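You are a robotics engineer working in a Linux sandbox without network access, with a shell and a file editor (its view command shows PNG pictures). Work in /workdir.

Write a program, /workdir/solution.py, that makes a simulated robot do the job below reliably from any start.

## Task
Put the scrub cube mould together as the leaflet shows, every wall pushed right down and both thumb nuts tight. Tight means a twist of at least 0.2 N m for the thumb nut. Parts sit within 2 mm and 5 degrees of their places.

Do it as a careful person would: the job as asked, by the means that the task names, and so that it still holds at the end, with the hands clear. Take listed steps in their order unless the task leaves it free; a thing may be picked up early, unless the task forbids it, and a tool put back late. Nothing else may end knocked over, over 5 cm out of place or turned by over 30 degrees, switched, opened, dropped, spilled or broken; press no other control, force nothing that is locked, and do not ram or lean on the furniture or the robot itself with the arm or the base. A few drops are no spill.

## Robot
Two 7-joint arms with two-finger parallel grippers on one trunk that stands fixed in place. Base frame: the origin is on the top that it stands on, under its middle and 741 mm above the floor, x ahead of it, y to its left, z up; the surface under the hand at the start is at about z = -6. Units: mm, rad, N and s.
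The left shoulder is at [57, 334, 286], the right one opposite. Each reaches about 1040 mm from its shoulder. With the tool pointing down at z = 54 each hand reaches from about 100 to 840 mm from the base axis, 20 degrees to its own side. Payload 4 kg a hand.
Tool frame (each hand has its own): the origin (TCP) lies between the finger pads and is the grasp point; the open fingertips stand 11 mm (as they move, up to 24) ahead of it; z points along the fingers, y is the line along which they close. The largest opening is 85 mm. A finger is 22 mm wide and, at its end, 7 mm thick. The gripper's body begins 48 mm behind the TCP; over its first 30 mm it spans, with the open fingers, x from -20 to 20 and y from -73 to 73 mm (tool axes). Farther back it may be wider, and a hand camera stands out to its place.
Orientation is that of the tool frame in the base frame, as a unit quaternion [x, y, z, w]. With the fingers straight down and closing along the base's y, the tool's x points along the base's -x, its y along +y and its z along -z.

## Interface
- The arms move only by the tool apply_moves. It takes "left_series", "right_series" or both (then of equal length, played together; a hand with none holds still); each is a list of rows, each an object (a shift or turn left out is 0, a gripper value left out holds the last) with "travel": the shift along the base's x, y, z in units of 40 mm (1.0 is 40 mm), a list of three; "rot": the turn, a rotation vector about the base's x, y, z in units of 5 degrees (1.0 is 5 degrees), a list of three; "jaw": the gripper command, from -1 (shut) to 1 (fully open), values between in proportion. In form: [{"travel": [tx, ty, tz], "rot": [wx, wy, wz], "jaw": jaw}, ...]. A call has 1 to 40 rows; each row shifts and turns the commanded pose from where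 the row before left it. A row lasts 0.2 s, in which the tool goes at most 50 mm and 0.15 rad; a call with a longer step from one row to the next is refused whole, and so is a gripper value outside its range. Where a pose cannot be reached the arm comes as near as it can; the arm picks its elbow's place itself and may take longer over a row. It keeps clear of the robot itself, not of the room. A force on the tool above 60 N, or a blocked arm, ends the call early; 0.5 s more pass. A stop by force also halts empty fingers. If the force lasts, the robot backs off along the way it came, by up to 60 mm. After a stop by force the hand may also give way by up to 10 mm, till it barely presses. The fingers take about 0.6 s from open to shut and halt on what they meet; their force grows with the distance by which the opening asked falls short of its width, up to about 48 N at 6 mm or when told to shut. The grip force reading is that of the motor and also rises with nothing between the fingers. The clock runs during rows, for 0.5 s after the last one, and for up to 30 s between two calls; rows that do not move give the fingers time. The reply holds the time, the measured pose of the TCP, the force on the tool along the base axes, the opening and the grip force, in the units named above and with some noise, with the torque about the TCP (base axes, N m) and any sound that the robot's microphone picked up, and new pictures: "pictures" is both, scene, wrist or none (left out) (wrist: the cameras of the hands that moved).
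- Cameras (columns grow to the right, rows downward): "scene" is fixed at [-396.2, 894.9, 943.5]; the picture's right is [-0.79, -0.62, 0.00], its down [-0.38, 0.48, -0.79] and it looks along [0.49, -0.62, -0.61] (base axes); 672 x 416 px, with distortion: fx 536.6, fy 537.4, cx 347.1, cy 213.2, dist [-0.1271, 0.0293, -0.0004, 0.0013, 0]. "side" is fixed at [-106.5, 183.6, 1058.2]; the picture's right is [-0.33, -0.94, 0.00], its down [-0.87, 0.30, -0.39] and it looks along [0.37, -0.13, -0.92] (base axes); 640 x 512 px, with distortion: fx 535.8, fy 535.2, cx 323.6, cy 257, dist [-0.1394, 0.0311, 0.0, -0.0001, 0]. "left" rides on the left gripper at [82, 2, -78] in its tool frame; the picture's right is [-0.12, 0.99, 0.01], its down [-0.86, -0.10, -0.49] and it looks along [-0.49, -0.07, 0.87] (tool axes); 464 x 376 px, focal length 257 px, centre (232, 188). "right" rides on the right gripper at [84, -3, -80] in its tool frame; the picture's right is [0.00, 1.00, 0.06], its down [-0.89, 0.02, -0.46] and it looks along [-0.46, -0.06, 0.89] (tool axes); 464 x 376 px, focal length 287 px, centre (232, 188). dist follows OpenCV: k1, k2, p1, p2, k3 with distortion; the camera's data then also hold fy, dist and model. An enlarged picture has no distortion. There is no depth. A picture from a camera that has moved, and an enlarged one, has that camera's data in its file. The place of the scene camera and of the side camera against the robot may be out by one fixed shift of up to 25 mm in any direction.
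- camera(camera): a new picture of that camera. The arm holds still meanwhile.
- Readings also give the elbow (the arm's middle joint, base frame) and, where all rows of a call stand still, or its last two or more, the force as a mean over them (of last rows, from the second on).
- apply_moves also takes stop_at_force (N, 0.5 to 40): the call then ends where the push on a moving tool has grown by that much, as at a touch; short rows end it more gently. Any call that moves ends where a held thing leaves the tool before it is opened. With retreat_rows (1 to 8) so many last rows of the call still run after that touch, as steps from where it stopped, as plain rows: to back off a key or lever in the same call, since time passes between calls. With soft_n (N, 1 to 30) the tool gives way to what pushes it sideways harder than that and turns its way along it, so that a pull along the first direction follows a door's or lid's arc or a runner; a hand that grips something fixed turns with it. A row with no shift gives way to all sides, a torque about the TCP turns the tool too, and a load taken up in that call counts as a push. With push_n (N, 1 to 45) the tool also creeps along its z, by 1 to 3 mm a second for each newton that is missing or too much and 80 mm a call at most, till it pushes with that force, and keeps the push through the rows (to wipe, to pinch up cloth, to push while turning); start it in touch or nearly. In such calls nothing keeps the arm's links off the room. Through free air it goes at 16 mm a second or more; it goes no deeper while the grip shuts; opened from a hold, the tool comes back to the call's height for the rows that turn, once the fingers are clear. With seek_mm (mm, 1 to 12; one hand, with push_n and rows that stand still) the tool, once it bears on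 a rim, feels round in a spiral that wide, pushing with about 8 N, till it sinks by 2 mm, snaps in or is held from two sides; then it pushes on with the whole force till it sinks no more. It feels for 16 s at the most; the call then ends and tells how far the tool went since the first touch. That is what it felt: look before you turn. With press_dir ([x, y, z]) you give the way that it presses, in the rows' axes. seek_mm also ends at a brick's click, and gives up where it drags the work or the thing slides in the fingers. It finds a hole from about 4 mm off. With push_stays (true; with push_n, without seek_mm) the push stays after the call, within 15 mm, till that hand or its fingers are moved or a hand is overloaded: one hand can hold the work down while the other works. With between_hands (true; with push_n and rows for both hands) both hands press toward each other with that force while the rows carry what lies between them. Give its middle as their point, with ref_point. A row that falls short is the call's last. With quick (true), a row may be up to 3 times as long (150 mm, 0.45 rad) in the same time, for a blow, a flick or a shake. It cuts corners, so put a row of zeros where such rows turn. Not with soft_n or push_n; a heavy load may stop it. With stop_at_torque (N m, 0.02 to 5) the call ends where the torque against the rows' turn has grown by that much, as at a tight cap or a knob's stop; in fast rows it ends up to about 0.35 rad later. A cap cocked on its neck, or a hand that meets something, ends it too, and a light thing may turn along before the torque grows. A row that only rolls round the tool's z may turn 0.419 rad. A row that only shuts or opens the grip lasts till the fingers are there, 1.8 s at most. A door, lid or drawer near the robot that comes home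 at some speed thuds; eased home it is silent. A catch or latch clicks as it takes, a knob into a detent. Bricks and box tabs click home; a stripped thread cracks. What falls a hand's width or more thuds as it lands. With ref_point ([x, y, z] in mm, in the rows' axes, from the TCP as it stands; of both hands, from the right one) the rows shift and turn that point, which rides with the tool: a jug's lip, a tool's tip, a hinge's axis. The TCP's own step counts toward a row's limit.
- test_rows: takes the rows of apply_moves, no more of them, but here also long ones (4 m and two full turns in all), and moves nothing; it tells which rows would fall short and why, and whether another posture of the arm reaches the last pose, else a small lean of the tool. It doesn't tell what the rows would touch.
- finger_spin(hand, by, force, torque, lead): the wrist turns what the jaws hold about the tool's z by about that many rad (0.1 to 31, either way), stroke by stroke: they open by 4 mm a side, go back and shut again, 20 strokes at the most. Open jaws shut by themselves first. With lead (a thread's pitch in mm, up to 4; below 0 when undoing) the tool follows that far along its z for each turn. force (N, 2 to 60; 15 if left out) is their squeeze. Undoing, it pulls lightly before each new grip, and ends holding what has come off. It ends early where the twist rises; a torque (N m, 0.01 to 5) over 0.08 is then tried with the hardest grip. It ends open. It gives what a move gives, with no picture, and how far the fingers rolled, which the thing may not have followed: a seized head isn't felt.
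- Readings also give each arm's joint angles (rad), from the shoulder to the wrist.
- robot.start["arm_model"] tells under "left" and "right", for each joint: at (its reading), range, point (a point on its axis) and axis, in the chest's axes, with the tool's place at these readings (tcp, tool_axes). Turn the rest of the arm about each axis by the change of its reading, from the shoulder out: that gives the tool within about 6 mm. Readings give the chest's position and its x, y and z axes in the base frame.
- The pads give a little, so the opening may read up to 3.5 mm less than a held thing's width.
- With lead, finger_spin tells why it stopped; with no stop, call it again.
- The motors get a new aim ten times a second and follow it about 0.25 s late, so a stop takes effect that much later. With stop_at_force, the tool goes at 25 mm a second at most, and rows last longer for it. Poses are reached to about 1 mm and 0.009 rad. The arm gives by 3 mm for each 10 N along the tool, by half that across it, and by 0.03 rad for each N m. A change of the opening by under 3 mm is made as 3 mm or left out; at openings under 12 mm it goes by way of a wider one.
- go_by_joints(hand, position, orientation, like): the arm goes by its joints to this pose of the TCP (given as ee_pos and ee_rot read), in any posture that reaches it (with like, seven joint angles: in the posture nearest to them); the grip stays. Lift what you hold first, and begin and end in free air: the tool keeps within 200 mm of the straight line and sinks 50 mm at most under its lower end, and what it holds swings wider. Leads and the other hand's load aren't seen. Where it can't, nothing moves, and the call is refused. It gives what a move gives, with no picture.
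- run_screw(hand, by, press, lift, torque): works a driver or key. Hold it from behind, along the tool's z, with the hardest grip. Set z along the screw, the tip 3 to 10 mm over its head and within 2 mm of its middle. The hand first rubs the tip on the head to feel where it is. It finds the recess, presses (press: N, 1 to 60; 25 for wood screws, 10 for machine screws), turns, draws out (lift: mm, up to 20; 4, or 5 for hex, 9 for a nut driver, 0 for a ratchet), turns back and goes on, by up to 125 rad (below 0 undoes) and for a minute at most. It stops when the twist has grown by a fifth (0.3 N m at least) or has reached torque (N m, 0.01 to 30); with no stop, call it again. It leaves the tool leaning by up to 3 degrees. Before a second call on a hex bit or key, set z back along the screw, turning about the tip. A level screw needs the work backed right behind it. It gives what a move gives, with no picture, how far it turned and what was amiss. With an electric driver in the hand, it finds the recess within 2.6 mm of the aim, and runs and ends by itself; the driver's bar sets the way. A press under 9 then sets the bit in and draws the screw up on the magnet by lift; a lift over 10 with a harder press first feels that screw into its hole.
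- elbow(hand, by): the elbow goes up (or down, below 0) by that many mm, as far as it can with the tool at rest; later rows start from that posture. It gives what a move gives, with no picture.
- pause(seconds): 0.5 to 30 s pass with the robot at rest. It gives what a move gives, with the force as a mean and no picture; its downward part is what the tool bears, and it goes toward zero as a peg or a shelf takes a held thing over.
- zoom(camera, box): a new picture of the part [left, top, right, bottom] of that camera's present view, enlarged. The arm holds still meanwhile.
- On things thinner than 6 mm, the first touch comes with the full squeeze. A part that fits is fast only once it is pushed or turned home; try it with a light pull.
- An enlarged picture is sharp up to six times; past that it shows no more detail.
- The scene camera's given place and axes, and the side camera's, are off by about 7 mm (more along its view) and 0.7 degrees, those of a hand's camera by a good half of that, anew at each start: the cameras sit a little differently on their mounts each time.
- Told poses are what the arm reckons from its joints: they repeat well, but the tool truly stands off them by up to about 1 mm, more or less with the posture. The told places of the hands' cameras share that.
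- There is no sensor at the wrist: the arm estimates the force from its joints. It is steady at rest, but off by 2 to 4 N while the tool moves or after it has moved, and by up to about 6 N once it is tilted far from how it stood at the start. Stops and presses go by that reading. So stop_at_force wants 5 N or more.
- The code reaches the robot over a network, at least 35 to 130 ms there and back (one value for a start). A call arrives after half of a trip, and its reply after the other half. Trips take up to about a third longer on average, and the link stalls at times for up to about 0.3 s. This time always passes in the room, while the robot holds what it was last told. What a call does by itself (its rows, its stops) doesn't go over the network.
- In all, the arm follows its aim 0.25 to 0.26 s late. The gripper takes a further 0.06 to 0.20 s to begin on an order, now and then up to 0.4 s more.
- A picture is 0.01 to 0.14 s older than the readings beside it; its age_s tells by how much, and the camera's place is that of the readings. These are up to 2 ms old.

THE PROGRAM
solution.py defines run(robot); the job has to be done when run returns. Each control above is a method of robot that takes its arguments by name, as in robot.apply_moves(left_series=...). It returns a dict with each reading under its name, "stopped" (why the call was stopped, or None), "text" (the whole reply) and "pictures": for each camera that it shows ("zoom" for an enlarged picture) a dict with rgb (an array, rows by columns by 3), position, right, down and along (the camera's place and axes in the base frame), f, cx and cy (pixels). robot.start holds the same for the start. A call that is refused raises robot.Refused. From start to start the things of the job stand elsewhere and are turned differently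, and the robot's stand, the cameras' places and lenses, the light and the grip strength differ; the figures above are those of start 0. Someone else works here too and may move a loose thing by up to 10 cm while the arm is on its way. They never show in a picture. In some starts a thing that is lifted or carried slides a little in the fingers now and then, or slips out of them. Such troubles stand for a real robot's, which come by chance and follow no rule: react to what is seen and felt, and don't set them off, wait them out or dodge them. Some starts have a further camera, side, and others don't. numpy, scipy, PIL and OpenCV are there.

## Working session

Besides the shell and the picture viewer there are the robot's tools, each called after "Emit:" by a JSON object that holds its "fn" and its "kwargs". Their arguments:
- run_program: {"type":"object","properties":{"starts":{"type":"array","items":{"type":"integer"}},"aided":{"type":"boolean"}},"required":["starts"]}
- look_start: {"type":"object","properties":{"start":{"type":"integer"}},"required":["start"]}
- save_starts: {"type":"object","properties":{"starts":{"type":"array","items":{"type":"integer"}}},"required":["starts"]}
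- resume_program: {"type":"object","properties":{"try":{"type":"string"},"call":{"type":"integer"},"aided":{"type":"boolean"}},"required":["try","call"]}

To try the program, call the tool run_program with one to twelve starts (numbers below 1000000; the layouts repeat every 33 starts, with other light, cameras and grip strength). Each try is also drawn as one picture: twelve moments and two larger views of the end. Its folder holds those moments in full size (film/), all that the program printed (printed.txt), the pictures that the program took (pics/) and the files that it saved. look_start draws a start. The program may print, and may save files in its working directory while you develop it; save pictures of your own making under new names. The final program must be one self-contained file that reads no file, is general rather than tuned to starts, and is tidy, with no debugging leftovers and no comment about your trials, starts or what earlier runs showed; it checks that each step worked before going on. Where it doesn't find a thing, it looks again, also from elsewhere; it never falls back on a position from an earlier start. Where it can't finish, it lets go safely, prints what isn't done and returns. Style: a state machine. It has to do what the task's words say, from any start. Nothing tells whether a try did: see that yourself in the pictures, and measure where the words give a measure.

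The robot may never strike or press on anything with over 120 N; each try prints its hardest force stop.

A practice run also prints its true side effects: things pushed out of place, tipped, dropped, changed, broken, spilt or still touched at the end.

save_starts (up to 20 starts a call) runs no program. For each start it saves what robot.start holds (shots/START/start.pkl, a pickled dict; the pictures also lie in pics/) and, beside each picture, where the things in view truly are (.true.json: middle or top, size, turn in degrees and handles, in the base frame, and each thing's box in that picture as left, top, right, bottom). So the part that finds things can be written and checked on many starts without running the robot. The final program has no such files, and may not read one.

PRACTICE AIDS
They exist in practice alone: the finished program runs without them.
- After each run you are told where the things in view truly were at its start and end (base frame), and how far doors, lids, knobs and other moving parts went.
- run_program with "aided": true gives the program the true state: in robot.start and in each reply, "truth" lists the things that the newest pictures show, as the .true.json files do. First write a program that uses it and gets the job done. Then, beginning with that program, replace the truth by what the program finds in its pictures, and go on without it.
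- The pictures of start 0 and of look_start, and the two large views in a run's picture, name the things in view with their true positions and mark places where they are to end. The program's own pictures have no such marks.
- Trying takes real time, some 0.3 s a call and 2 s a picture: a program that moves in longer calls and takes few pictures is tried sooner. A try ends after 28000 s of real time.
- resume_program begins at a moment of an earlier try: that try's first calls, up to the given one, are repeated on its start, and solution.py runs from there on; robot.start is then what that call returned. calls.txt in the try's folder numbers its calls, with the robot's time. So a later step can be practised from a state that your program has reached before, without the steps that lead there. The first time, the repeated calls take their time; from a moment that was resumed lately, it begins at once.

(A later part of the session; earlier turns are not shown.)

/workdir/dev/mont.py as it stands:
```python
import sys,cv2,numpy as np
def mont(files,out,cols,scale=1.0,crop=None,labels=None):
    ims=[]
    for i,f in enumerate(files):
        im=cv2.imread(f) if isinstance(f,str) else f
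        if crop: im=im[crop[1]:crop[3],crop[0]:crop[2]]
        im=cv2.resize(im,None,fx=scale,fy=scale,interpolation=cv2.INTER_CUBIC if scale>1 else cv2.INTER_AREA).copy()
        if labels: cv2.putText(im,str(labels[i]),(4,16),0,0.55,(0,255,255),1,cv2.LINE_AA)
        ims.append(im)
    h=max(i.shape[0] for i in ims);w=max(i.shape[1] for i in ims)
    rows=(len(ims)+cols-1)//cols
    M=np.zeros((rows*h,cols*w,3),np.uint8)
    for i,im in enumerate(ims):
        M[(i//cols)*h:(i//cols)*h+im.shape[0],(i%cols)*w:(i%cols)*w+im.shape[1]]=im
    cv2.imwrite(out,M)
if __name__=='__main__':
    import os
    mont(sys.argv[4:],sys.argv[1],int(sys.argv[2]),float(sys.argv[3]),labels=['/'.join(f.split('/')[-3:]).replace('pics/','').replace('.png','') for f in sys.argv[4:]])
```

```bash
cd /workdir && cat src/d_vision.py src/e_search.py
```

```text
from c_shapes import *  # DEV


# ---------------------------------------------------------------- pictures

def told_frame(picture):
    axes = Rotation.from_matrix(np.c_[picture["right"], picture["down"], picture["along"]])
    return pose(axes.as_matrix(), picture["position"])


def sample(image, pixels, outside=None, method=cv2.INTER_LINEAR):
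    """The image's values at an array of pixel places."""
    flat = np.clip(pixels.reshape(-1, 2), -9999, 9999).astype(np.float32)
    grid = np.concatenate([flat, np.zeros((1024 - len(flat) % 1024, 2), np.float32)]).reshape(-1, 1024, 2)
    border = cv2.BORDER_REPLICATE if outside is None else cv2.BORDER_CONSTANT
    values = cv2.remap(image, grid, None, method, borderMode=border, borderValue=[outside or 0] * 4)
    return values.reshape((-1,) + image.shape[2:])[:len(flat)].reshape(pixels.shape[:-1] + image.shape[2:])


class Camera:
    """A hand's camera: where it is told to sit, and what calibration adds to that."""

    def __init__(self, picture, tool):
        self.mount = inv(tool) @ told_frame(picture)
        self.correction = np.eye(4)
        self.balance = np.ones(3, np.float32)
        self.f, self.centre = picture["f"], np.array([picture["cx"], picture["cy"]])
        self.extent = np.array(picture["rgb"].shape[1::-1])

    def balance_white(self, views):
        """Takes the bright half of the pictures, which is mostly table, as neutral."""
        pixels = np.concatenate([view.image[:220].reshape(-1, 3) for view in views])
        level = pixels.mean(1)
        tint = np.median(pixels[level >= np.median(level)] / level[level >= np.median(level), None], 0)
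        self.balance = (1 / tint).astype(np.float32)

    def pixels(self, tool, points):
        local = apply(inv(tool @ self.mount @ self.correction), points)
        return self.f * local[:, :2] / np.maximum(local[:, 2:], 1) + self.centre

    def window(self, tool, points):
        """The box to enlarge so that it holds the points; None where that is most of the view."""
        pixels = np.clip(self.pixels(tool, points), 0, self.extent)
        share = max(((np.ptp(pixels, axis=0) + 30) / self.extent).max(), 0.27)
        if share > 0.85:
            return None
        half = share * self.extent / 2
        middle = np.clip((pixels.min(0) + pixels.max(0)) / 2, half, self.extent - half)
        return [int(v) for v in np.r_[middle - half, middle + half]]


class View:
    """One picture of a hand's camera."""

    def __init__(self, picture, camera, opening):
        self.camera, self.told = camera, told_frame(picture)
        self.f, self.centre = picture["f"], np.array([picture["cx"], picture["cy"]]) - 0.5
        self.image = cv2.GaussianBlur(np.asarray(picture["rgb"], np.float32), (0, 0), 0.7)
        self.fingers = place(self.told @ inv(camera.mount), finger_boxes(opening))
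        self.fingers[:, 4] += (1.5, 0, 1.5)
        self.drift = np.zeros(3)    # during a fit, how far the arm seems to stand off its told place

    @property
    def frame(self):
        return moved(self.told @ self.camera.correction, self.drift)

    @property
    def eye(self):
        return self.frame[:3, 3]

    def project(self, points):
        local = apply(inv(self.frame), points)
        return self.f * local[..., :2] / np.maximum(local[..., 2:], 1) + self.centre

    def grain(self, points):
        """Millimetres to a pixel at the points."""
        return np.maximum(apply(inv(self.frame), points)[..., 2], 20) / self.f

    def rays(self, pixels):
        flat = (pixels - self.centre) / self.f
        return np.concatenate([flat, np.ones_like(flat[..., :1])], -1) @ self.frame[:3, :3].T

    def on_level(self, pixels, z):
        rays = self.rays(pixels)
        return self.eye + rays * (z - self.eye[2]) / np.minimum(rays[..., 2:], -1e-3)

    def slope(self, points, normals):
        """Pixels that the points go along picture normals, for each mm along the base's axes."""
        local = apply(inv(self.frame), points)
        depth = np.maximum(local[..., 2:], 1)
        along = -(normals * local[..., :2]).sum(-1, keepdims=True) / depth
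        return self.f / depth * np.concatenate([normals, along], -1) @ self.frame[:3, :3].T

    def inside(self, pixels, rim=4):
        return ((pixels > rim) & (pixels < self.camera.extent - 1 - rim)).all(-1)

    def sees(self, points, blockers=()):
        return self.inside(self.project(points)) & ~hidden(points, self.eye, joined([self.fingers, *blockers]))

    @cached_property
    def masks(self):
        """For each pixel, which of the five colours it may be."""
        red, green, blue = np.moveaxis(np.log(self.image * self.camera.balance + 10), 2, 0)
        purple = (blue - green > 0.24) & (red - green > 0.08)
        yellow = (red - blue > 0.45) & (green - blue > 0.3)
        level = green - np.percentile(green[:220], 70)
        return np.uint8(np.dstack([level >= 0, level < -0.2, (green < np.log(110)) & ~yellow, purple, yellow]))

    def covered(self, things):
        """The pixels that the fingers and the things take up."""
        cover = np.zeros(self.image.shape[:2], np.uint8)
        for corners in self.project(corners_of(self.fingers)):
            cv2.fillConvexPoly(cover, cv2.convexHull(np.int32(corners)), 1)
        for thing in things:
            for face, _ in thing.shape.faces:
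                cv2.fillPoly(cover, [np.int32(np.round(self.project(thing.at(face))))], 1)
        cover[[0, -1]] = cover[:, [0, -1]] = 1
        return cv2.dilate(cover, np.ones((5, 5))) > 0


# ------------------------------------------------------------ edge fitting

BLUR = 0.3      # pixels by which a picture may swell or shrink a thing's outline
DRIFT = 0.3     # mm by which an arm may stand off its told place


class Match:
    """Edge points of a thing, and where a picture shows them within `reach` mm."""

    def __init__(self, thing, view, reach, blockers=()):
        self.thing, self.view = thing, view
        self.span = float(np.clip(reach / view.grain(thing.middle()), 2.5, 30))
        index, pixels, normals, outline = self._visible(blockers)
        colours = thing.shape.edges[index, 4, 2].astype(int)
        offsets, strengths = self._search(pixels, normals, outline, colours) if len(index) else np.zeros((2, 0))
        found = strengths > 0.012
        self.tried = len(index)
        self.model = thing.shape.edges[index[found], 0]
        self.pixels = (pixels + normals * offsets[:, None])[found]
        self.outline = outline[found]
        self.normals, self.weights = normals[found], np.minimum(strengths[found] / 0.05, 1)

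    def _visible(self, blockers):
        """The edge points in sight that no other edge crowds, with normals that leave their face."""
        thing, view = self.thing, self.view
        edges, points, axes = thing.shape.edges, thing.points(), thing.frame[:3, :3]
        facing = np.einsum("nij,nj->ni", edges[:, 2:4], (view.eye - points) @ axes) > 0
        outline = facing[:, 0] != facing[:, 1]
        index = np.nonzero(facing.any(1) & (edges[:, 4, 1] == 0) & (outline | (edges[:, 4, 0] == 0)))[0]
        index = index[view.sees(points[index], [thing.boxes(), *blockers])]
        edges, points = edges[index], points[index]
        pixels = view.project(points)
        tangents = unit(view.project(points + 0.1 * edges[:, 1] @ axes.T) - pixels)
        normals = tangents[:, ::-1] * (1, -1)
        seen, other = np.where(facing[index, :1, None], edges[:, 2:4], edges[:, 3:1:-1]).transpose(1, 0, 2)
        leaving = (other - seen * (other * seen).sum(1, keepdims=True)) @ axes.T
        normals *= np.sign((view.slope(points, normals) * leaving).sum(1, keepdims=True))
        across = np.abs(normals @ pixels.T - (normals * pixels).sum(1, keepdims=True))
        along = np.abs(tangents @ pixels.T - (tangents * pixels).sum(1, keepdims=True))
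        i, j = np.nonzero((across < 3.2) & (along < 1.4 / view.grain(points)[:, None]))
        crowding = ((norm(np.cross(edges[j, 0] - edges[i, 0], edges[i, 1]), axis=1) > 1.2)
                    & (np.abs((normals[i] * normals[j]).sum(1)) > 0.8))
        clear = ~np.isin(np.arange(len(index)), i[crowding])
        return index[clear], pixels[clear], normals[clear], outline[index][clear]

    def _search(self, pixels, normals, outline, colours):
        """The best change of colour across each edge point: its offset in pixels and its strength."""
        steps = np.arange(-np.ceil(self.span) - 1, np.ceil(self.span) + 1.1, 0.5)
        lines = pixels[:, None] + normals[:, None] * steps[:, None]
        beside = (normals[:, ::-1] * (1, -1))[:, None]
        profile = np.mean([sample(self.view.image, lines + k * beside, method=cv2.INTER_CUBIC) for k in (-1, 0, 1)], 0)
        change = np.gradient(profile, 0.5, axis=1)
        size = norm(change, axis=2)
        strength = size / (norm(profile, axis=2) + 60)
        rows, colour, rim = np.arange(len(pixels)), colours[:, None], outline[:, None]
        inner, outer = (sample(self.view.masks, lines + k * normals[:, None], method=cv2.INTER_NEAREST)[rows, :, colours]
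                        for k in (-2, 3))
        darkens = change.sum(2) < 0
        strength *= np.select([colour == WHITE, colour == GREY, colour == BLACK],
                              [darkens, 1, inner * (1 - 0.7 * (darkens & rim))], 0.05 + 0.95 * inner)
        favour = 1 - 0.7 * ((colour >= PURPLE) & (outer == rim))
        peak = (size >= np.roll(size, 1, 1)) & (size > np.roll(size, -1, 1)) & (np.abs(steps) <= self.span)
        best = (peak * np.minimum(strength, 0.08) * favour * np.exp(-(steps / self.span) ** 2)).argmax(1)
        before, top, after = (size[rows, np.clip(best + k, 0, len(steps) - 1)] for k in (-1, 0, 1))
        between = 0.25 * (before - after) / np.minimum(before - 2 * top + after, -1e-6)
        return steps[best] + np.clip(between, -0.5, 0.5), (peak * strength)[rows, best]

    def misses(self):
        return ((self.view.project(self.thing.at(self.model)) - self.pixels) * self.normals).sum(1)

    def hits(self):
        return int((np.abs(self.misses()) < max(0.8, 0.3 / self.view.grain(self.thing.middle()))).sum())


class Support:
    """How many edge points were in sight, and how many of them the pictures bear out."""

    def __init__(self, matches):
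        self.tried, self.hits = sum(match.tried for match in matches), sum(match.hits() for match in matches)
        self.share = self.hits / (self.tried + 8)


class Belief:
    """Where a thing is taken to be, and how surely: in mm and degrees along the axes of `about`."""

    def __init__(self, thing, mm, degrees, about=None):
        self.about = pose(None, thing.middle()) if about is None else about
        self.local = inv(thing.frame) @ self.about
        self.weights = 1 / np.r_[np.broadcast_to(mm, 3), rad(np.broadcast_to(degrees, 3))] ** 2


def solve(thing, matches, belief, size_doubt=None):
    """Moves a thing to fit its matches. Given a doubt of its size, this also calibrates size and camera."""
    views = list(dict.fromkeys(match.view for match in matches))
    camera, size = views[0].camera, thing.size
    doubts = np.r_[6, 6, 8, rad([1, 1, 1]), size_doubt] if size_doubt else np.full(7, 1e-8)
    weights = np.r_[belief.weights, 1 / doubts ** 2, np.full(3 * len(views), DRIFT ** -2 if len(views) > 1 else 1e12)]
    for loosen in (8, 4, 2, 1, 1) if size_doubt else (2, 1, 1):
        anchor = thing.frame @ belief.local
        offsets = [inv(belief.about) @ anchor, camera.correction if size_doubt else pose()]
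        state = np.concatenate([np.r_[offset[:3, 3], turn_of(offset[:3, :3])] for offset in offsets]
                               + [[thing.size - size]] + [view.drift for view in views])
        normal, pull = np.diag(weights), weights * state
        for match in matches:
            points, misses = thing.at(match.model), match.misses()
            slope = match.view.slope(points, match.normals)
            rows = np.zeros((len(points), len(weights)))
            for column, frame, sign in ((0, anchor, 1), (6, match.view.frame, -1)):
                moment = np.cross(points - frame[:3, 3], slope)
                rows[:, column:column + 6] = sign * np.c_[slope @ frame[:3, :3], moment @ frame[:3, :3]]
            rows[:, 12] = (slope * (match.model @ thing.frame[:3, :3].T)).sum(1)
            rows[:, 13 + 3 * views.index(match.view):][:, :3] = -slope
            trust = match.weights / (1 + (misses / (0.2 * match.span * loosen)) ** 2) / 0.7 ** 2
            swell = trust * match.outline / np.sqrt(trust @ match.outline + BLUR ** -2)
            normal += rows.T @ (rows * trust[:, None]) - np.outer(swell @ rows, swell @ rows)
            pull += rows.T @ (trust * misses) - (swell @ rows) * (swell @ misses)
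        step = -np.linalg.solve(normal, pull)
        thing.frame = anchor @ pose(turn(step[3:6]), step[:3]) @ inv(belief.local)
        if size_doubt:
            camera.correction = camera.correction @ pose(turn(step[9:12]), step[6:9])
            thing.size += step[12]
        for view, change in zip(views, step[13:].reshape(-1, 3)):
            view.drift += change


def fit(thing, views, belief, reaches, blockers=(), size_doubt=None):
    """Settles a thing on the pictures' edges, searching ever closer. Returns how well they bear it out."""
    for reach in reaches:
        matches = [Match(thing, view, reach, blockers) for view in views]
        solve(thing, matches, belief, size_doubt)
    result = Support(matches)
    for view in views:
        view.drift[:] = 0
    return result
from d_vision import *  # DEV


# ------------------------------------------------------------------ search

BEARINGS = np.array([turn(Z * 2.4 * k) @ (np.sqrt(1 - z * z), 0, z) for k, z in enumerate(np.linspace(-1, 1, 240))])


class Sketch:
    """Some of a shape's edge points, about its middle, and the bearings from which each one shows."""

    def __init__(self, shape, size, count):
        thing = Thing(shape, pose(), size)
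        self.frame = thing.frame = pose(None, -thing.middle())
        edges = np.float32(shape.edges[shape.edges[:, 4, 1] == 0])
        edges[:, 0] = thing.at(edges[:, 0])
        self.edges = edges[np.random.default_rng(0).permutation(len(edges))[:count]]
        self.shows = np.array([~hidden(self.edges[:, 0], 300 * bearing, thing.boxes()) for bearing in BEARINGS])


class EdgeMap:
    """For each pixel, colour and one of eight directions, the nearest edge that no known thing explains."""

    def __init__(self, view, shape, known):
        self.view, self.open = view, ~view.covered(known)
        self.area = self.open & (view.masks[..., shape.colour] > 0)
        self.colours = np.unique(shape.edges[:, 4, 2]).astype(int)
        image = cv2.GaussianBlur(np.log(view.image + 40), (0, 0), 0.6)
        dx, dy = (np.int16(125 * cv2.Sobel(image, cv2.CV_32F, *order)) for order in ((1, 0), (0, 1)))
        edges = (cv2.Canny(dx, dy, 10, 24, L2gradient=True) > 0) & self.open
        direction = np.angle(((dy - 1j * dx) ** 2).sum(2)) * 4 / np.pi
        self.nearest = np.full((len(self.colours), 8) + edges.shape + (2,), -9999, np.int16)
        for table, colour in zip(self.nearest, self.colours):
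            beside = (cv2.dilate(view.masks[..., colour], np.ones((5, 5))) > 0) | (colour == GREY)
            for k in range(8):
                chosen = edges & beside & (np.abs((direction - k + 4) % 8 - 4) < 0.95)
                if chosen.any():
                    _, labels = cv2.distanceTransformWithLabels(np.uint8(~chosen), cv2.DIST_L2, 5,
                                                                labelType=cv2.DIST_LABEL_PIXEL)
                    table[k] = np.argwhere(chosen)[labels - 1, ::-1]

    def compare(self, sketch, frames, slack):
        """For a shape's edge points at many frames: how far they count, agree and miss (mm), and along what."""
        edges, local = sketch.edges, np.float32(inv(self.view.frame) @ frames)
        x, y, z = np.moveaxis(local[:, :3, :3] @ edges[:, 0].T + local[:, :3, 3:], 1, 0)
        tx, ty, tz = np.moveaxis(local[:, :3, :3] @ edges[:, 1].T, 1, 0)
        z = np.maximum(z, 1)
        x, y = x / z, y / z
        tx, ty = tx - x * tz, ty - y * tz
        eyes = -np.einsum("nij,ni->nj", local[:, :3, :3], local[:, :3, 3])
        first, second = (eyes @ edges[:, k].T > (edges[:, k] * edges[:, 0]).sum(1) for k in (2, 3))
        u, v = self.view.f * x + float(self.view.centre[0]), self.view.f * y + float(self.view.centre[1])
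        row, column = (np.clip(w + 0.5, 0, limit - 1).astype(int) for w, limit in zip((v, u), self.open.shape))
        direction = (np.arctan2(ty, tx) * (8 / np.pi) + 8.5).astype(int) % 8
        nearest = self.nearest[np.searchsorted(self.colours, edges[:, 4, 2]), direction, row, column]
        du, dv = ((w - nearest[..., k]) * z / self.view.f for k, w in enumerate((u, v)))
        length = np.hypot(tx, ty) + 1e-6
        shows = np.where(edges[:, 4, 0] > 0, first ^ second, first | second) & sketch.shows[(eyes @ BEARINGS.T).argmax(1)]
        counts = length * (self.open[row, column] & shows)
        return counts, np.maximum(1 - np.hypot(du, dv) / slack, 0), (du * ty - dv * tx) / length, (ty / length, -tx / length, x, y)


def rate(sketch, frames, maps, slack):
    """The evidence that the pictures give for a shape at each frame."""
    scores = np.zeros(len(frames))
    for edge_map in maps:
        near = np.nonzero(edge_map.view.inside(edge_map.view.project(frames[:, :3, 3]), -120))[0]
        for part in np.array_split(near, len(near) // 1000 + 1):
            counts, agreement = edge_map.compare(sketch, frames[part], slack)[:2]
            scores[part] += (counts * (agreement - 0.3)).mean(1)
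    return scores


def draw_in(sketch, frames, maps, slack, stiffness):
    """One step that takes each frame toward the edges within `slack` mm."""
    normal, pull = np.diag(stiffness), 0
    levers = sketch.edges[:, 0] @ frames[:, :3, :3].transpose(0, 2, 1)
    for edge_map in maps:
        counts, agreement, misses, (nx, ny, x, y) = edge_map.compare(sketch, frames, slack)
        slope = np.stack([nx, ny, -nx * x - ny * y], 2) @ edge_map.view.frame[:3, :3].T
        rows = np.concatenate([slope, np.cross(levers, slope)], 2)
        trusted = (rows * (counts * agreement)[..., None]).transpose(0, 2, 1)
        normal, pull = normal + trusted @ rows, pull + trusted @ misses[..., None]
    step = -np.linalg.solve(normal, pull)[..., 0]
    frames[:, :3, :3], frames[:, :3, 3] = turn(step[:, 3:]) @ frames[:, :3, :3], frames[:, :3, 3] + step[:, :3]


def search(shape, size, maps, spots, attitudes, level=False, count=8):
    """The likeliest places of a shape and their scores, starting with its middle at each spot in each attitude."""
    few, many = Sketch(shape, size, 100), Sketch(shape, size, 260)
    widest = min(14, 0.5 * norm(few.edges[:, 0], axis=1).max())
    finest = max(1.0, 2 * min(m.view.eye[2] / m.view.f for m in maps))
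    frames = np.tile(np.eye(4), (len(spots), len(attitudes), 1, 1))
    frames[..., :3, :3], frames[..., :3, 3] = attitudes, spots[:, None]
    scores = rate(few, frames.reshape(-1, 4, 4), maps, widest).reshape(frames.shape[:2])
    scores[scores < np.sort(scores, 1)[:, -4:].min(1, keepdims=True)] = -np.inf
    frames = frames.reshape(-1, 4, 4)[np.argsort(-scores.ravel())[:400]]
    stiffness = (1, 1, 1, 1e9, 1e9, 100) if level else (1, 1, 2, 200, 200, 100)
    for slacks in np.geomspace(widest, finest, 10).reshape(2, -1).tolist():
        for slack in slacks:
            draw_in(many, frames, maps, slack, stiffness)
        scores = rate(many, frames, maps, slack)
        order = np.argsort(-scores)[:150]
        frames, scores = frames[order], scores[order]
    found = {}
    for frame, score in zip(frames, scores):
        thing = Thing(shape, frame @ many.frame, size)
        if len(found) < count and not any(thing.lies_like(other) for other in found):
            found[thing] = score
    return found


def spots_in(maps, z, spacing):
    """Places on the work surface behind which a picture shows the colour that is looked for."""
    places = np.concatenate([m.view.on_level(np.argwhere(m.area)[::3, ::-1], z) for m in maps])
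    places = places[(np.abs(places[:, :2] - (270, 0)) < (260, 720)).all(1)]
    cells = np.unique(np.round(places[:, :2] / spacing) @ (1, 1j)) * spacing
    return np.c_[cells.real, cells.imag, np.full(len(cells), z)]


def attitudes_of(yaws, rolls=(0,)):
    return np.array([turn(Z * rad(yaw)) @ turn(X * rad(roll)) for yaw in yaws for roll in rolls])
```

```bash
cd /workdir && cat src/f_arms.py dev/x4.py dev/dbg.py dev/util.py
```

```text
from e_search import *  # DEV


# -------------------------------------------------------------------- arms

HAND_BOXES = [[(-38, -45, -150), (38, 45, -76)], [(20, -26, -120), (112, 26, -62)],
              [(-42, -45, -210), (75, 45, -140)], [(-42, -42, -350), (42, 42, -140)]]
WIDE_OPEN = 85.0


class Trouble(Exception):
    """A step has not worked."""


class Link:
    """The robot's controls and its newest readings."""

    def __init__(self, robot):
        self.robot, self.readings = robot, dict(robot.start)

    def call(self, control, **arguments):
        try:
            reply = getattr(self.robot, control)(**arguments)
        except self.robot.Refused as refusal:
            raise Trouble(f"{control} was refused: {refusal}") from None
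        self.readings.update(reply)
        record(self, control, arguments, reply)  # DBG
        return reply


class Arm:
    """One arm with its gripper and camera."""

    def __init__(self, link, name):
        self.link, self.name, self.side = link, name, 1 if name == "left" else -1
        self.kinematics = Kinematics(link.readings["arm_model"][name], np.array(link.readings["chest position"]))
        self.camera = Camera(link.readings["pictures"][name], self.tool)
        self.load, self.hold = None, None   # the thing in the fingers, and its frame in the tool's

    def reading(self, name):
        return np.array(self.link.readings[f"{self.name}_{name}"], float)

    @property
    def tool(self):
        return pose(Rotation.from_quat(self.reading("ee_rot")).as_matrix(), self.reading("ee_pos"))

    @property
    def joints(self):
        return self.reading("joint angles")

    @property
    def opening(self):
        return float(self.reading("gripper_width"))

    def links(self, q):
        """Boxes round the shoulder, the rest of the upper arm, and the forearm."""
        points, axes, _ = self.kinematics.chain(q)
        points[:, 2] = (points[:, 1] + points[:, 3]) / 2
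        starts, ends = points[:, [1, 2, 3]], points[:, [2, 3, 5]]
        along, hinge = axes[:, [2, 2, 4]], axes[:, [3, 3, 3]]
        halves = norm(ends - starts, axis=2, keepdims=True) * Z / 2 + (44, 58, 40)
        return np.stack([np.cross(hinge, along), hinge, along, (starts + ends) / 2, halves], 2)

    def body(self, q, shoulder=False):
        """Boxes round the arm, the hand and its load."""
        frames = self.kinematics.frames(q)
        boxes = [self.links(q)[:, 0 if shoulder else 1:], place(frames, HAND_BOXES), place(frames, finger_boxes(self.opening))]
        if self.load:
            boxes.append(place(frames @ self.hold, self.load.shape.boxes * self.load.size))
        return np.concatenate(boxes, 1)

    def postures(self, frames):
        """A posture for each frame, and whether it keeps away from the joints' limits and a straight elbow."""
        frames = np.reshape(frames, (-1, 4, 4))
        q, good = np.zeros((len(frames), 7)), np.zeros(len(frames), bool)
        low = self.kinematics.low + (0.1, 0.1, 0.1, 0.5, 0.1, 0.1, 0.2)
        high = self.kinematics.high - (0.1, 0.1, 0.1, 0.08, 0.1, 0.1, 0.2)
        for swivel in (0.0, -0.4 * self.side, 0.4 * self.side):
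            rest = np.nonzero(~good)[0]
            if len(rest):
                q[rest], reached = self.kinematics.solve(frames[rest], swivel)
                good[rest] = reached & ((q[rest] > low) & (q[rest] < high)).all(1)
        return q, good

    def effort(self, q):
        """How far the joints have to go to the postures (rad)."""
        return np.abs(q - self.joints).max(-1)

    def passable(self, start, end, obstacles):
        """Whether the joints can go straight from one posture to the other."""
        path = np.linspace(start, end, int(np.abs(end - start).max() / 0.05) + 2)
        room = clearance(self.body(path), obstacles, 20)
        places = self.kinematics.frames(path)[:, :3, 3]
        stray = norm(places[:, None] - np.linspace(places[0], places[-1], 30), axis=2).min(1).max()
        sink = min(places[0, 2], places[-1, 2]) - places[:, 2].min()
        return (room > np.minimum(room[0], np.maximum(room[-1], 6)) - 4).all() and stray < 185 and sink < 40

    def waypoints(self, goal, obstacles):
        """Free postures between here and the goal: some high and upright, the rest scattered."""
        line = np.linspace(self.joints, goal, 5)
        frames = self.kinematics.frames(line)
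        tops = np.clip(np.linspace(frames[0, :3, 3], frames[-1, :3, 3], 5), (220, -700, 230), (290, 700, 230))
        upright = [tool_down(top, heading(frame[:3, 1]) - 90) for top, frame in zip(tops, frames)]
        scattered = np.linspace(self.joints, goal, 120) + CHANCE.normal(0, 0.4, (120, 7)) * CHANCE.random((120, 1))
        q = np.concatenate([self.kinematics.refine(upright, line, rounds=15)[0], scattered])
        free = (clearance(self.body(q), obstacles, 20).min(1) >= 20) & (self.kinematics.frames(q)[:, 2, 3] > 160)
        return q[free & (self.kinematics.slack(q) > 0.05)][:45]

    def travel(self, goal, obstacles):
        """Goes by the joints to a posture, along the shortest free chain of waypoints."""
        if self.passable(self.joints, goal, obstacles) and self._go_by_joints(goal):
            return
        nodes, here = np.concatenate([[goal, self.joints], self.waypoints(goal, obstacles)]), 1
        costs = 1 + np.abs(nodes[:, None] - nodes).max(2) + 0.5 * (np.arange(len(nodes)) > 6)
        costs[0, 1] = np.inf
        while here:
            following = dijkstra(costs, indices=0, return_predecessors=True)[1]
            if following[here] < 0:
                raise Trouble(f"the {self.name} arm finds no free way")
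            legs = [(here, following[here])]
            while legs[-1][1]:
                legs.append((legs[-1][1], following[legs[-1][1]]))
            barred = next((leg for leg in legs if not self.passable(*nodes[list(leg)], obstacles)), None)
            if barred is None and self._go_by_joints(nodes[following[here]]):
                here = following[here]
            else:
                costs[(barred or legs[0])[::-1]] = np.inf

    def _go_by_joints(self, q):
        """False where the robot refuses the way."""
        frame = self.kinematics.frames(q)[0]
        try:
            reply = self.link.call("go_by_joints", hand=self.name, position=frame[:3, 3].tolist(), like=q.tolist(),
                                   orientation=Rotation.from_matrix(frame[:3, :3]).as_quat().tolist())
        except Trouble:
            note("REFUSED", self.name, q)  # DBG
            return False
        if reply["stopped"]:
            raise Trouble(f"the {self.name} arm was stopped: {reply['stopped']}")
        return True

    def play(self, rows, **options):
        """Runs rows and returns why they were stopped, if they were."""
        for first in range(0, len(rows), 40):
            reply = self.link.call("apply_moves", **{self.name + "_series": rows[first:first + 40]}, **options)
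            if reply["stopped"]:
                return reply["stopped"]
        return None

    def glide(self, *goals, step=25.0, **options):
        """Moves in straight lines through the goals. Returns why it was stopped, if it was."""
        rows = []
        for start, goal in zip((self.tool,) + goals, goals):
            way, twist = goal[:3, 3] - start[:3, 3], deg(turn_of(goal[:3, :3] @ start[:3, :3].T))
            count = int(max(norm(way) / step, norm(twist) / 5)) + 1
            rows += [{"travel": (way / count / 40).tolist(), "rot": (twist / count / 5).tolist()}] * count
        return self.play(rows, **options)

    def set_jaws(self, opening):
        self.play([{"jaw": float(np.clip(2 * opening / WIDE_OPEN - 1, -1, 1))}])

    def look(self, points=None):
        """A picture with the arm at rest, enlarged round the points if there are any."""
        self.link.call("pause", seconds=0.6)
        box = None if points is None else self.camera.window(self.tool, points)
        if box is None:
            return View(self.link.call("camera", camera=self.name)["pictures"][self.name], self.camera, self.opening)
        return View(self.link.call("zoom", camera=self.name, box=box)["pictures"]["zoom"], self.camera, self.opening)

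    def vantages(self, target, distance, obstacles):
        """Free postures whose camera has the target in view: joints, (yaw, lean, aside), and line of sight."""
        angles = np.array([(yaw, lean, aside) for yaw in range(0, 360, 15)
                           for lean in (-20, -5, 10, 25) for aside in (-20, 0, 20)])
        frames = np.array([tool_down(target, yaw, lean) for yaw, lean, _ in angles])
        cameras = frames @ self.camera.mount
        aims = unit(np.tan(rad(angles[:, 2:])) * X + (0, -0.22, 1))
        sights = np.einsum("nij,nj->ni", cameras[:, :3, :3], aims)
        frames[:, :3, 3] += target - distance * sights - cameras[:, :3, 3]
        q, good = self.postures(frames)
        good[good] = clearance(self.body(q[good]), obstacles, 25).min(1) >= 25 if good.any() else []
        return q[good], angles[good], sights[good]
def run(robot):
    link=Link(robot); arms=[Arm(link,h) for h in HANDS]; L,R=arms
    truth={}
    def learn(r):
        for t in r.get('truth') or []:
            if 'size' in t and 'centre' in t: truth[(t['name'],tuple(np.round(np.array(t['centre'])/8)))]=t
    learn(robot.start)
    def get(n): return [t for k,t in truth.items() if k[0]==n]
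    fixed=place(pose(),[[(380,-2000,605),(900,2000,700)],[(-500,-2000,-100),(900,2000,0)],[(-100,-55,0),(75,55,150)],[(-300,-35,0),(45,35,900)],[(8,278,0),(112,382,335)],[(8,-382,0),(112,-278,335)]])
    def obst(arm):
        o=R if arm is L else L
        bs=[fixed,o.body(o.joints,True)[0]]
        for t in truth.values():
            F=shift(*t['centre'])@spin(Z,t['yaw']); h=np.array(t['size'])/2
            if t['name']=='mould leaflet': bs.append(Thing(LEAFLET,F@shift(0,-96,-132)@spin(X,62),1).boxes())
            elif t['centre'][2]<100: bs.append(place(F,[[-h,h]]))
        return joined(bs)
    def go(arm,T):
        q,ok=arm.postures(T); assert ok[0]; arm.travel(q[0],obst(arm))
    def park(arm): go(arm,tool_down((280,600*arm.side,230),170*arm.side))
    def look(arm,pts,tag):
        DEBUG['tag']=tag; arm.look(pts); learn(link.readings)
    for a in arms: a.glide(tool_down((min(a.tool[0,3],300),a.tool[1,3],250)),step=45)
    park(R)
    for a,st in ((L,((250,-70),(305,130),(250,330))),(R,((250,-380),(305,-180),(250,20)))):
        for x,y in st:
            go(a,tool_down((x,y,280),100*a.side,10)@shift(-60,0,0)); look(a,None,'sv')
        if a is L: park(L)
    t=get('mould base')[0]; s=t['size'][0]/230
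    base=Thing(BASE,shift(*t['centre'][:2],t['foot_top_z'][0]+20*s)@spin(Z,t['yaw']),s)
    def inspect(a,c,dist,r,tag,n=3):
        seen=[]; c=np.array(c,float)
        for k in range(n):
            q,ang,sg=a.vantages(c,dist,obst(a))
            if not len(q): print('no vantage',tag); return
            cost=a.effort(q)+sum(4*np.maximum(0,.65-norm(sg-o,axis=1)) for o in seen)+6*np.maximum(0,sg[:,2]+.8)
            i=cost.argmin(); seen.append(sg[i]); a.travel(q[i],obst(a)); note(tag,ang[i],sg[i])
            look(a,c+np.c_[circle(0,0,r,8),np.zeros(8)],tag)
    for a in (R,L):
        c=base.frame[:3,3]; nat=heading(a.kinematics.shoulder-c)
        for dy,lean,dist in ((70,-5,200),(35,-20,230),(0,25,210),(-35,10,330),(-70,-5,200)):
            q,ang,sg=a.vantages(c,dist,obst(a))
            i=(np.abs((ang[:,0]-nat+dy*a.side+180)%360-180)+3*np.abs(ang[:,1]-lean)+2*np.abs(ang[:,2])).argmin()
            note('cal',nat,ang[i]); a.travel(q[i],obst(a)); look(a,base.points(),'cal')
        if a is R:
            inspect(a,get('divider board')[0]['centre'],260,150,'db')
            for k,t in enumerate(get('end wall')):
                if t['tilt'] or k==1: inspect(a,t['centre'],210,90,f'e{k}')
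            park(a)
        else:
            inspect(a,get('wall board')[0]['centre'],260,140,'wb')
            for k,t in enumerate(get('thumb nut')): inspect(a,t['centre'],190,40,f'n{k}',2)
import pickle, time
np.set_printoptions(precision=2, suppress=True, linewidth=200)
DEBUG = dict(n=0, tag='')
def record(link, control, arguments, reply):
    if control in ('camera', 'zoom'):
        p = list(reply['pictures'].values())[0]
        last = {k: v for k, v in link.readings.items() if k not in ('pictures', 'truth', 'arm_model', 'text')}
        if DEBUG['n'] == 0:
            pickle.dump(link.robot.start, open('start.pkl', 'wb'))
        pickle.dump(dict(pic=p, hand=arguments['camera'], last=last, truth=reply.get('truth')), open(f"r{DEBUG['n']:03d}_{DEBUG['tag']}.pkl", 'wb'))
        DEBUG['n'] += 1
    elif control != 'pause':
        h = arguments.get('hand') or ('left' if 'left_series' in arguments else 'right')
        o = {k: v for k, v in arguments.items() if k not in ('hand', 'left_series', 'right_series', 'like', 'orientation', 'position')}
        extra = [l[:300] for l in reply.get('text', '').split('\n') if l and not l.startswith(('left', 'right', 'chest', 'clock'))]
        dq = np.abs(np.array(reply[h + '_joint angles']) - arguments['like']).max().round(2) if 'like' in arguments else ''
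        note('   .', control[:5], h[0], reply.get('clock'), o, reply.get(h + '_ee_pos'), 'F', reply.get(h + '_force'), 'Tz', reply.get(h + '_wrist_torque', [0] * 3)[2], 'w', reply.get(h + '_gripper_width'), dq, *extra)
    DEBUG['calls'] = DEBUG.get('calls', 0) + 1
def note(*a):
    with open('log.txt', 'a') as f:
        print(f"[{DEBUG.get('calls', 0)}|{DEBUG['n']}]", *[round(float(v), 2) if isinstance(v, (float, np.floating)) else v for v in a], file=f)
import sys,glob,pickle,cv2,numpy as np
sys.path.insert(0,'/workdir/src'); sys.path.insert(0,'/workdir/dev')
from mont import mont
np.set_printoptions(precision=2,suppress=True,linewidth=200)
def load(run,pat='*'):
    out=[]
    for f in sorted(glob.glob(f'/workdir/runs/{run}*/r[0-9]*_{pat}.pkl')):
        d=pickle.load(open(f,'rb')); d['name']=f.split('/')[-1][:-4]; out.append(d)
    return out
def bgr(d): return np.ascontiguousarray(d['pic']['rgb'][...,::-1])
def overlay(view,things,blockers=(),scale=2,full=False):
    from d_vision import Match
    im=cv2.resize(np.clip(view.image[...,::-1],0,255).astype(np.uint8),None,fx=scale,fy=scale,interpolation=cv2.INTER_CUBIC)
    def dot(u,c): cv2.circle(im,tuple(np.round(((u+.5)*scale-.5)*16).astype(int).tolist()),int(8*scale),c,-1,cv2.LINE_AA,4)
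    for t in things:
        m=Match(t,view,1,blockers)
        for u in m._visible(blockers)[1]: dot(u,(0,0,255))
        for u,e in zip(view.project(t.at(m.model)),m.misses()):
            if abs(e)<max(.8,.3/view.grain(t.middle())): dot(u,(0,255,0))
    return im
def tool_of(d):
    from a_geom import pose,Rotation
    return pose(Rotation.from_quat(d['last'][d['hand']+'_ee_rot']).as_matrix(),d['last'][d['hand']+'_ee_pos'])
class Data:
    """All pictures of one try as Views."""
    def __init__(s,run):
        from d_vision import Camera,View,HANDS,pose,Rotation
        s.dir=f'/workdir/runs/{run}'; s.start=pickle.load(open(s.dir+'/start.pkl','rb'))
        s.cam={h:Camera(s.start['pictures'][h],pose(Rotation.from_quat(s.start[h+'_ee_rot']).as_matrix(),s.start[h+'_ee_pos'])) for h in HANDS}
        s.all=[]; s.truth={}
        for f in sorted(glob.glob(s.dir+'/r[0-9]*.pkl')):
            d=pickle.load(open(f,'rb')); v=View(d['pic'],s.cam[d['hand']],d['last'][d['hand']+'_gripper_width'])
            v.tag=f.split('_')[-1][:-4]; v.hand=d['hand']; v.d=d; v.tool=tool_of(d); s.all.append(v)
            for t in d['truth'] or []:
                if 'size' in t and 'centre' in t and not any(k[0]==t['name'] and np.abs(np.array(k[1])-t['centre']).max()<3 for k in s.truth): s.truth[(t['name'],tuple(t['centre']))]=t
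    def views(s,tag,hand=None): return [v for v in s.all if v.tag==tag and hand in (None,v.hand)]
    def get(s,name): return [t for k,t in s.truth.items() if name in k[0]]
def calibrated(run):
    from d_vision import Thing,BASE
    D=Data(run); F,s,c=pickle.load(open(D.dir+'/cal.pkl','rb'))
    for h in c: D.cam[h].correction,D.cam[h].balance=c[h]
    D.base=Thing(BASE,F,s); D.size=s; D.table=F[2,3]-20*s
    return D
```

```bash
cd /workdir && cat dev/t7.py dev/t3.py dev/fake.py dev/mont.py dev/build.py; ls runs; cat shots/0/pics/000_side.true.json | head -c 2500
```

```text
import sys,time; sys.path.insert(0,'/workdir/dev')
from util import *
from e_search import *
ROLLS={SIDE:range(0,181,30),LONG:range(0,181,30),CROSS:range(0,181,30),END:range(0,360,30),NUT:(0,45,90,135,180)}
def tilt(c): return deg(np.arccos(np.clip(c.frame[2,2],-1,1)))
for s in map(int,sys.argv[2:]):
    D=calibrated(f'009_start{s}'); V=D.views('sv'); known=[D.base]; print('==',s)
    t0=time.time(); maps=[EdgeMap(v,LEAFLET,known) for v in V]
    mid=apply(spin(X,62),Thing(LEAFLET,pose(),1).middle())
    C=search(LEAFLET,1,maps,np.array([(x,y,D.table+mid[2]) for x in range(460,760,20) for y in range(-500,500,20)]),attitudes_of(range(-126,-50,6),(62,)),True,3)
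    T=D.get('leaflet')[0]; F=shift(*T['centre'][:2],T['foot_top_z'][0])@spin(Z,T['yaw'])@shift(0,-96,0)@spin(X,62)
    print(' leaf',round(time.time()-t0,1),[(round(float(v),2),np.round(gap(c.frame,F)).tolist()) for c,v in C.items()]); known.append(list(C)[0])
    for sh in BOARDS:
        t0=time.time(); maps=[EdgeMap(v,sh,known) for v in V]
        C=search(sh,D.size,maps,spots_in(maps,D.table+Thing(sh,pose(),D.size).middle()[2],18),attitudes_of(range(0,360,10)),True,3); T=D.get(sh.kind)[0]
        o=[(round(float(v),2),round(fit(c,V,Belief(c,(5,5,1),(.1,.1,3)),(3,2)).share,2),round(norm(c.middle()-T['centre'])),round((heading(c.frame[:3,0])-T['yaw'])%360)) for c,v in C.items()]
        print(' ',sh.kind,round(time.time()-t0,1),o)
    for tag in sys.argv[1].split(','):
      V=D.views(tag)
      if not V: continue
      for sh in (SIDE,LONG,CROSS,END,NUT):
        t0=time.time(); maps=[EdgeMap(v,sh,known) for v in V]; sp=spots_in(maps,D.table+(14 if sh is NUT else 26),6 if sh is NUT else 12)
        if not len(sp): continue
        C=search(sh,D.size,maps,sp,attitudes_of(range(0,360,45 if sh is NUT else 15),ROLLS[sh])); t1=time.time(); o=[]
        for c,v in C.items():
            r=fit(c,V,Belief(c,4,8),(3,2,1),[k.boxes() for k in known]); T=min(D.get(sh.kind),key=lambda t:norm(c.middle()-t['centre']))
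            ok=norm(c.middle()-T['centre'])<4 and abs(tilt(c)-T['tilt'])<8
            o.append(f"{'*' if ok else ''}{v:.2f}/{r.share:.2f}")
        print(' ',tag,sh.kind[:5],round(t1-t0,1),round(time.time()-t1,1),*o)
import sys,time; sys.path.insert(0,'/workdir/dev')
from util import *
from e_search import *
def calib(D,verbose=True):
    sv=D.views('sv')
    for h in HANDS: D.cam[h].balance_white(D.views('sv',h))
    t0=time.time(); maps=[EdgeMap(v,BASE,[]) for v in sv]; t1=time.time()
    sp=spots_in(maps,15,18)
    C=search(BASE,1,maps,sp,attitudes_of(range(0,180,10)),True,3); t2=time.time()
    T=D.get('mould base')[0]
    if verbose: print(D.dir[-8:],round(t1-t0,1),round(t2-t1,1),len(sp),[(c.frame[:3,3]-T['centre']).round().tolist() for c in C],(heading(C[0].frame[:3,0])-T['yaw']+90)%180-90)
    base=C[0]
    for h in ('right','left'):
        V=D.views('cal',h); M=[]
        for v in V:
            m=[EdgeMap(v,BASE,[])]
            c=search(BASE,base.size,m,base.middle()+np.array([(x,y,0) for x in (-15,0,15) for y in (-15,0,15)]),base.frame[None,:3,:3],True,1)[0]
            s=fit(c,[v],Belief(c,30,2),(5,3,1.5)); mm=Match(c,v,1); mm.thing=base; mm.s=s; M.append(mm)
        bel=Belief(base,30,(.3,.3,10))
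        solve(M,{base:bel},True)
        s=fit(base,V,bel,(2,1),calibrate=True)
        if verbose: print('  ',h,np.array([m.s for m in M]),round(s,2),base.middle()-T['centre'],round(base.size*230-T['size'][0],2),round(base.size,4),D.cam[h].correction[:3,3],deg(turn_of(D.cam[h].correction[:3,:3])),deg(base.frame[:2,2]))
    return base
if __name__=='__main__':
    for s in (2,5,9,11,13,14,15,28):
        D=Data(f'009_start{s}'); b=calib(D)
        pickle.dump((b.frame,b.size,{h:(D.cam[h].correction,D.cam[h].balance) for h in HANDS}),open(D.dir+'/cal.pkl','wb'))
"""Kinematic stand-in for the robot, to catch planning errors without a run."""
import sys,pickle,json,glob,runpy,os,numpy as np
sys.path.insert(0,'/workdir/src')
from d_vision import *
def truth(s):
    th={}
    for f in glob.glob(f'/workdir/shots/{s}/pics/*.true.json'):
        for t in json.load(open(f))['things']:
            if 'size' in t and 'centre' in t: th[(t['name'],tuple(t['centre']))]=t
    return list(th.values())
class Fake:
    class Refused(Exception): pass
    def __init__(s,n):
        s.start=pickle.load(open(f'/workdir/shots/{n}/start.pkl','rb')); s.start['truth']=truth(n)
        s.r={k:v for k,v in s.start.items() if k not in('pictures',)}; s.r['stopped']=None; s.r['text']=''; s.n=0
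        s.k={h:Kinematics(s.start['arm_model'][h],np.array(s.start['chest position'])) for h in HANDS}
    def set(s,h,T,q):
        s.r[h+'_ee_pos']=T[:3,3].round(1).tolist(); s.r[h+'_ee_rot']=Rotation.from_matrix(T[:3,:3]).as_quat().tolist(); s.r[h+'_joint angles']=list(q); return dict(s.r)
    def go_by_joints(s,hand,position,orientation,like):
        s.n+=1; s.r['clock']+=max(3,2.4*np.abs(np.array(like)-s.r[hand+'_joint angles']).max())
        return s.set(hand,pose(Rotation.from_quat(orientation).as_matrix(),position),like)
    def apply_moves(s,**k):
        for h in HANDS:
            for row in k.get(h+'_series',[]):
                T=pose(turn(rad(5*np.array(row.get('rot',[0,0,0]),float)))@Rotation.from_quat(s.r[h+'_ee_rot']).as_matrix(),np.array(s.r[h+'_ee_pos'])+40*np.array(row.get('travel',[0,0,0])))
                s.set(h,T,s.k[h].refine(T,s.r[h+'_joint angles'])[0][0])
                if 'jaw' in row: s.r[h+'_gripper_width']=(row['jaw']+1)*42.5
        return dict(s.r)
    def pause(s,seconds): return dict(s.r)
    def camera(s,camera): return {'pictures':{camera:s.start['pictures'][camera]}}
    def zoom(s,camera,box): return {'pictures':{'zoom':s.start['pictures'][camera]}}
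if __name__=='__main__':
    os.makedirs('/tmp/fake',exist_ok=True); os.chdir('/tmp/fake')
    import traceback,time
    for n in map(int,sys.argv[1:]):
        f=Fake(n); t=time.time()
        try: runpy.run_path('/workdir/solution.py')['run'](f); print(n,'ok',f.n,round(f.r['clock']),round(time.time()-t,1))
        except Exception as e: print(n,'FAIL',f.n,repr(e),traceback.extract_tb(e.__traceback__)[1].line[:70])
import sys,cv2,numpy as np
def mont(files,out,cols,scale=1.0,crop=None,labels=None):
    ims=[]
    for i,f in enumerate(files):
        im=cv2.imread(f) if isinstance(f,str) else f
        if crop: im=im[crop[1]:crop[3],crop[0]:crop[2]]
        im=cv2.resize(im,None,fx=scale,fy=scale,interpolation=cv2.INTER_CUBIC if scale>1 else cv2.INTER_AREA).copy()
        if labels: cv2.putText(im,str(labels[i]),(4,16),0,0.55,(0,255,255),1,cv2.LINE_AA)
        ims.append(im)
    h=max(i.shape[0] for i in ims);w=max(i.shape[1] for i in ims)
    rows=(len(ims)+cols-1)//cols
    M=np.zeros((rows*h,cols*w,3),np.uint8)
    for i,im in enumerate(ims):
        M[(i//cols)*h:(i//cols)*h+im.shape[0],(i%cols)*w:(i%cols)*w+im.shape[1]]=im
    cv2.imwrite(out,M)
if __name__=='__main__':
    import os
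    mont(sys.argv[4:],sys.argv[1],int(sys.argv[2]),float(sys.argv[3]),labels=['/'.join(f.split('/')[-3:]).replace('pics/','').replace('.png','') for f in sys.argv[4:]])
"""build.py [--clean] files...  -> solution.py ; lines ending in '# DEV' always dropped, '# DBG' dropped with --clean"""
import sys,re,glob
args=sys.argv[1:]
clean='--clean' in args
files=[a for a in args if not a.startswith('--')] or sorted(glob.glob('/workdir/src/[a-y]_*.py'))
out=[]
for f in files:
    t=''.join(l for l in open(f) if not l.rstrip().endswith('# DEV') and not (clean and l.rstrip().endswith('# DBG')))
    out.append(t.strip('\n'))
open('/workdir/solution.py','w').write('\n\n\n'.join(out)+'\n')
compile(open('/workdir/solution.py').read(),'solution.py','exec')
003_start0
004_start0
005_start0
006_start0
007_start1
007_start11
007_start2
007_start27
007_start5
007_start9
008_start11
008_start2
008_start5
008_start9
009_start11
009_start13
009_start14
009_start15
009_start2
009_start28
009_start5
009_start9
{"time_s": 0.0, "things": [{"name": "mould base", "centre": [208.0, 40.0, 28.0], "size": [213.0, 111.0, 68.0], "yaw": -108.0, "tilt": 0, "foot_top_z": [-6.0, 62.0], "box": [279, 273, 385, 329]}, {"name": "side wall", "centre": [368.0, 427.0, 23.0], "size": [158.0, 7.0, 44.0], "yaw": 87.0, "tilt": 0, "foot_top_z": [1.0, 46.0], "box": [89, 270, 170, 301]}, {"name": "long divider", "centre": [314.0, 427.0, 23.0], "size": [117.0, 4.0, 44.0], "yaw": 85.0, "tilt": 0, "foot_top_z": [1.0, 46.0], "box": [107, 298, 166, 320]}, {"name": "side wall", "centre": [410.0, 425.0, 23.0], "size": [158.0, 7.0, 44.0], "yaw": 87.0, "tilt": 0, "foot_top_z": [1.0, 46.0], "box": [87, 253, 166, 282]}, {"name": "cross divider", "centre": [230.0, -133.0, 27.0], "size": [98.0, 4.0, 52.0], "yaw": 168.0, "tilt": 0, "foot_top_z":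 [1.0, 53.0], "box": [399, 238, 412, 287]}, {"name": "cross divider", "centre": [223.0, -176.0, 27.0], "size": [98.0, 4.0, 52.0], "yaw": 167.0, "tilt": 0, "foot_top_z": [1.0, 53.0], "box": [419, 235, 432, 284]}, {"name": "cross divider", "centre": [220.0, -201.0, 27.0], "size": [98.0, 4.0, 52.0], "yaw": 173.0, "tilt": 0, "foot_top_z": [1.0, 53.0], "box": [428, 233, 447, 281]}, {"name": "end wall", "centre": [213.0, -258.0, 20.0], "size": [98.0, 39.0, 37.0], "yaw": 173.0, "tilt": 0, "foot_top_z": [1.0, 38.0], "box": [446, 229, 475, 277]}, {"name": "end wall", "centre": [231.0, -381.0, 1.0], "size": [98.0, 39.0, 37.0], "yaw": 127.0, "tilt": 46, "foot_top_z": [-30.0, 32.0], "box": [487, 210, 520, 244]}, {"name": "thumb nut", "centre": [280.0, 458.0, 9.0], "size": [25.0, 25.0, 15.0], "yaw": 165.0, "tilt": 0, "foot_top_z": [1.0, 16.0], "box": [119, 324, 133, 338]}, {"name": "thumb nut", "centre": [264.0, 304.0, 1.0], "size": [25.0, 25.0, 15.0], "yaw": 81.0, "tilt": 0, "foot_top_z": [-6.0, 9.0], "box": [194, 310, 207, 323]}, {"name": "mould leaflet", "centre": [536.0, -22.0, 126.0], "size": [420.0, 193.0, 265.0], "yaw": -90.0, "tilt": 0, "foot_top_z": [-6.0, 259.0], "box": [189, 48, 408, 226]}, {"name": "wall board", "centre": [340.0, 428.0, 2.0], "size": [185.0, 176.0, 17.0], "yaw": -93.0, "tilt": 0, "foot_top_z": [-6.0, 10.0], "box": [88, 253, 186, 349]}, {"name": "divider board", "centre": [218.0, -220.0, 12.0], "size": [241.0, 130.0, 37.0], "yaw": -97.0, "tilt": 0, "foot_top_z": [-6.0, 31.0], "box": [382, 222, 505, 298]}, {"name": "lilac sampler box left lid wing", "centre": [515.0, 300.0, 660.0], "handles": [[504.0, 310.0, 660.0]], "moves": "turns", "axis": [0.08,
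```

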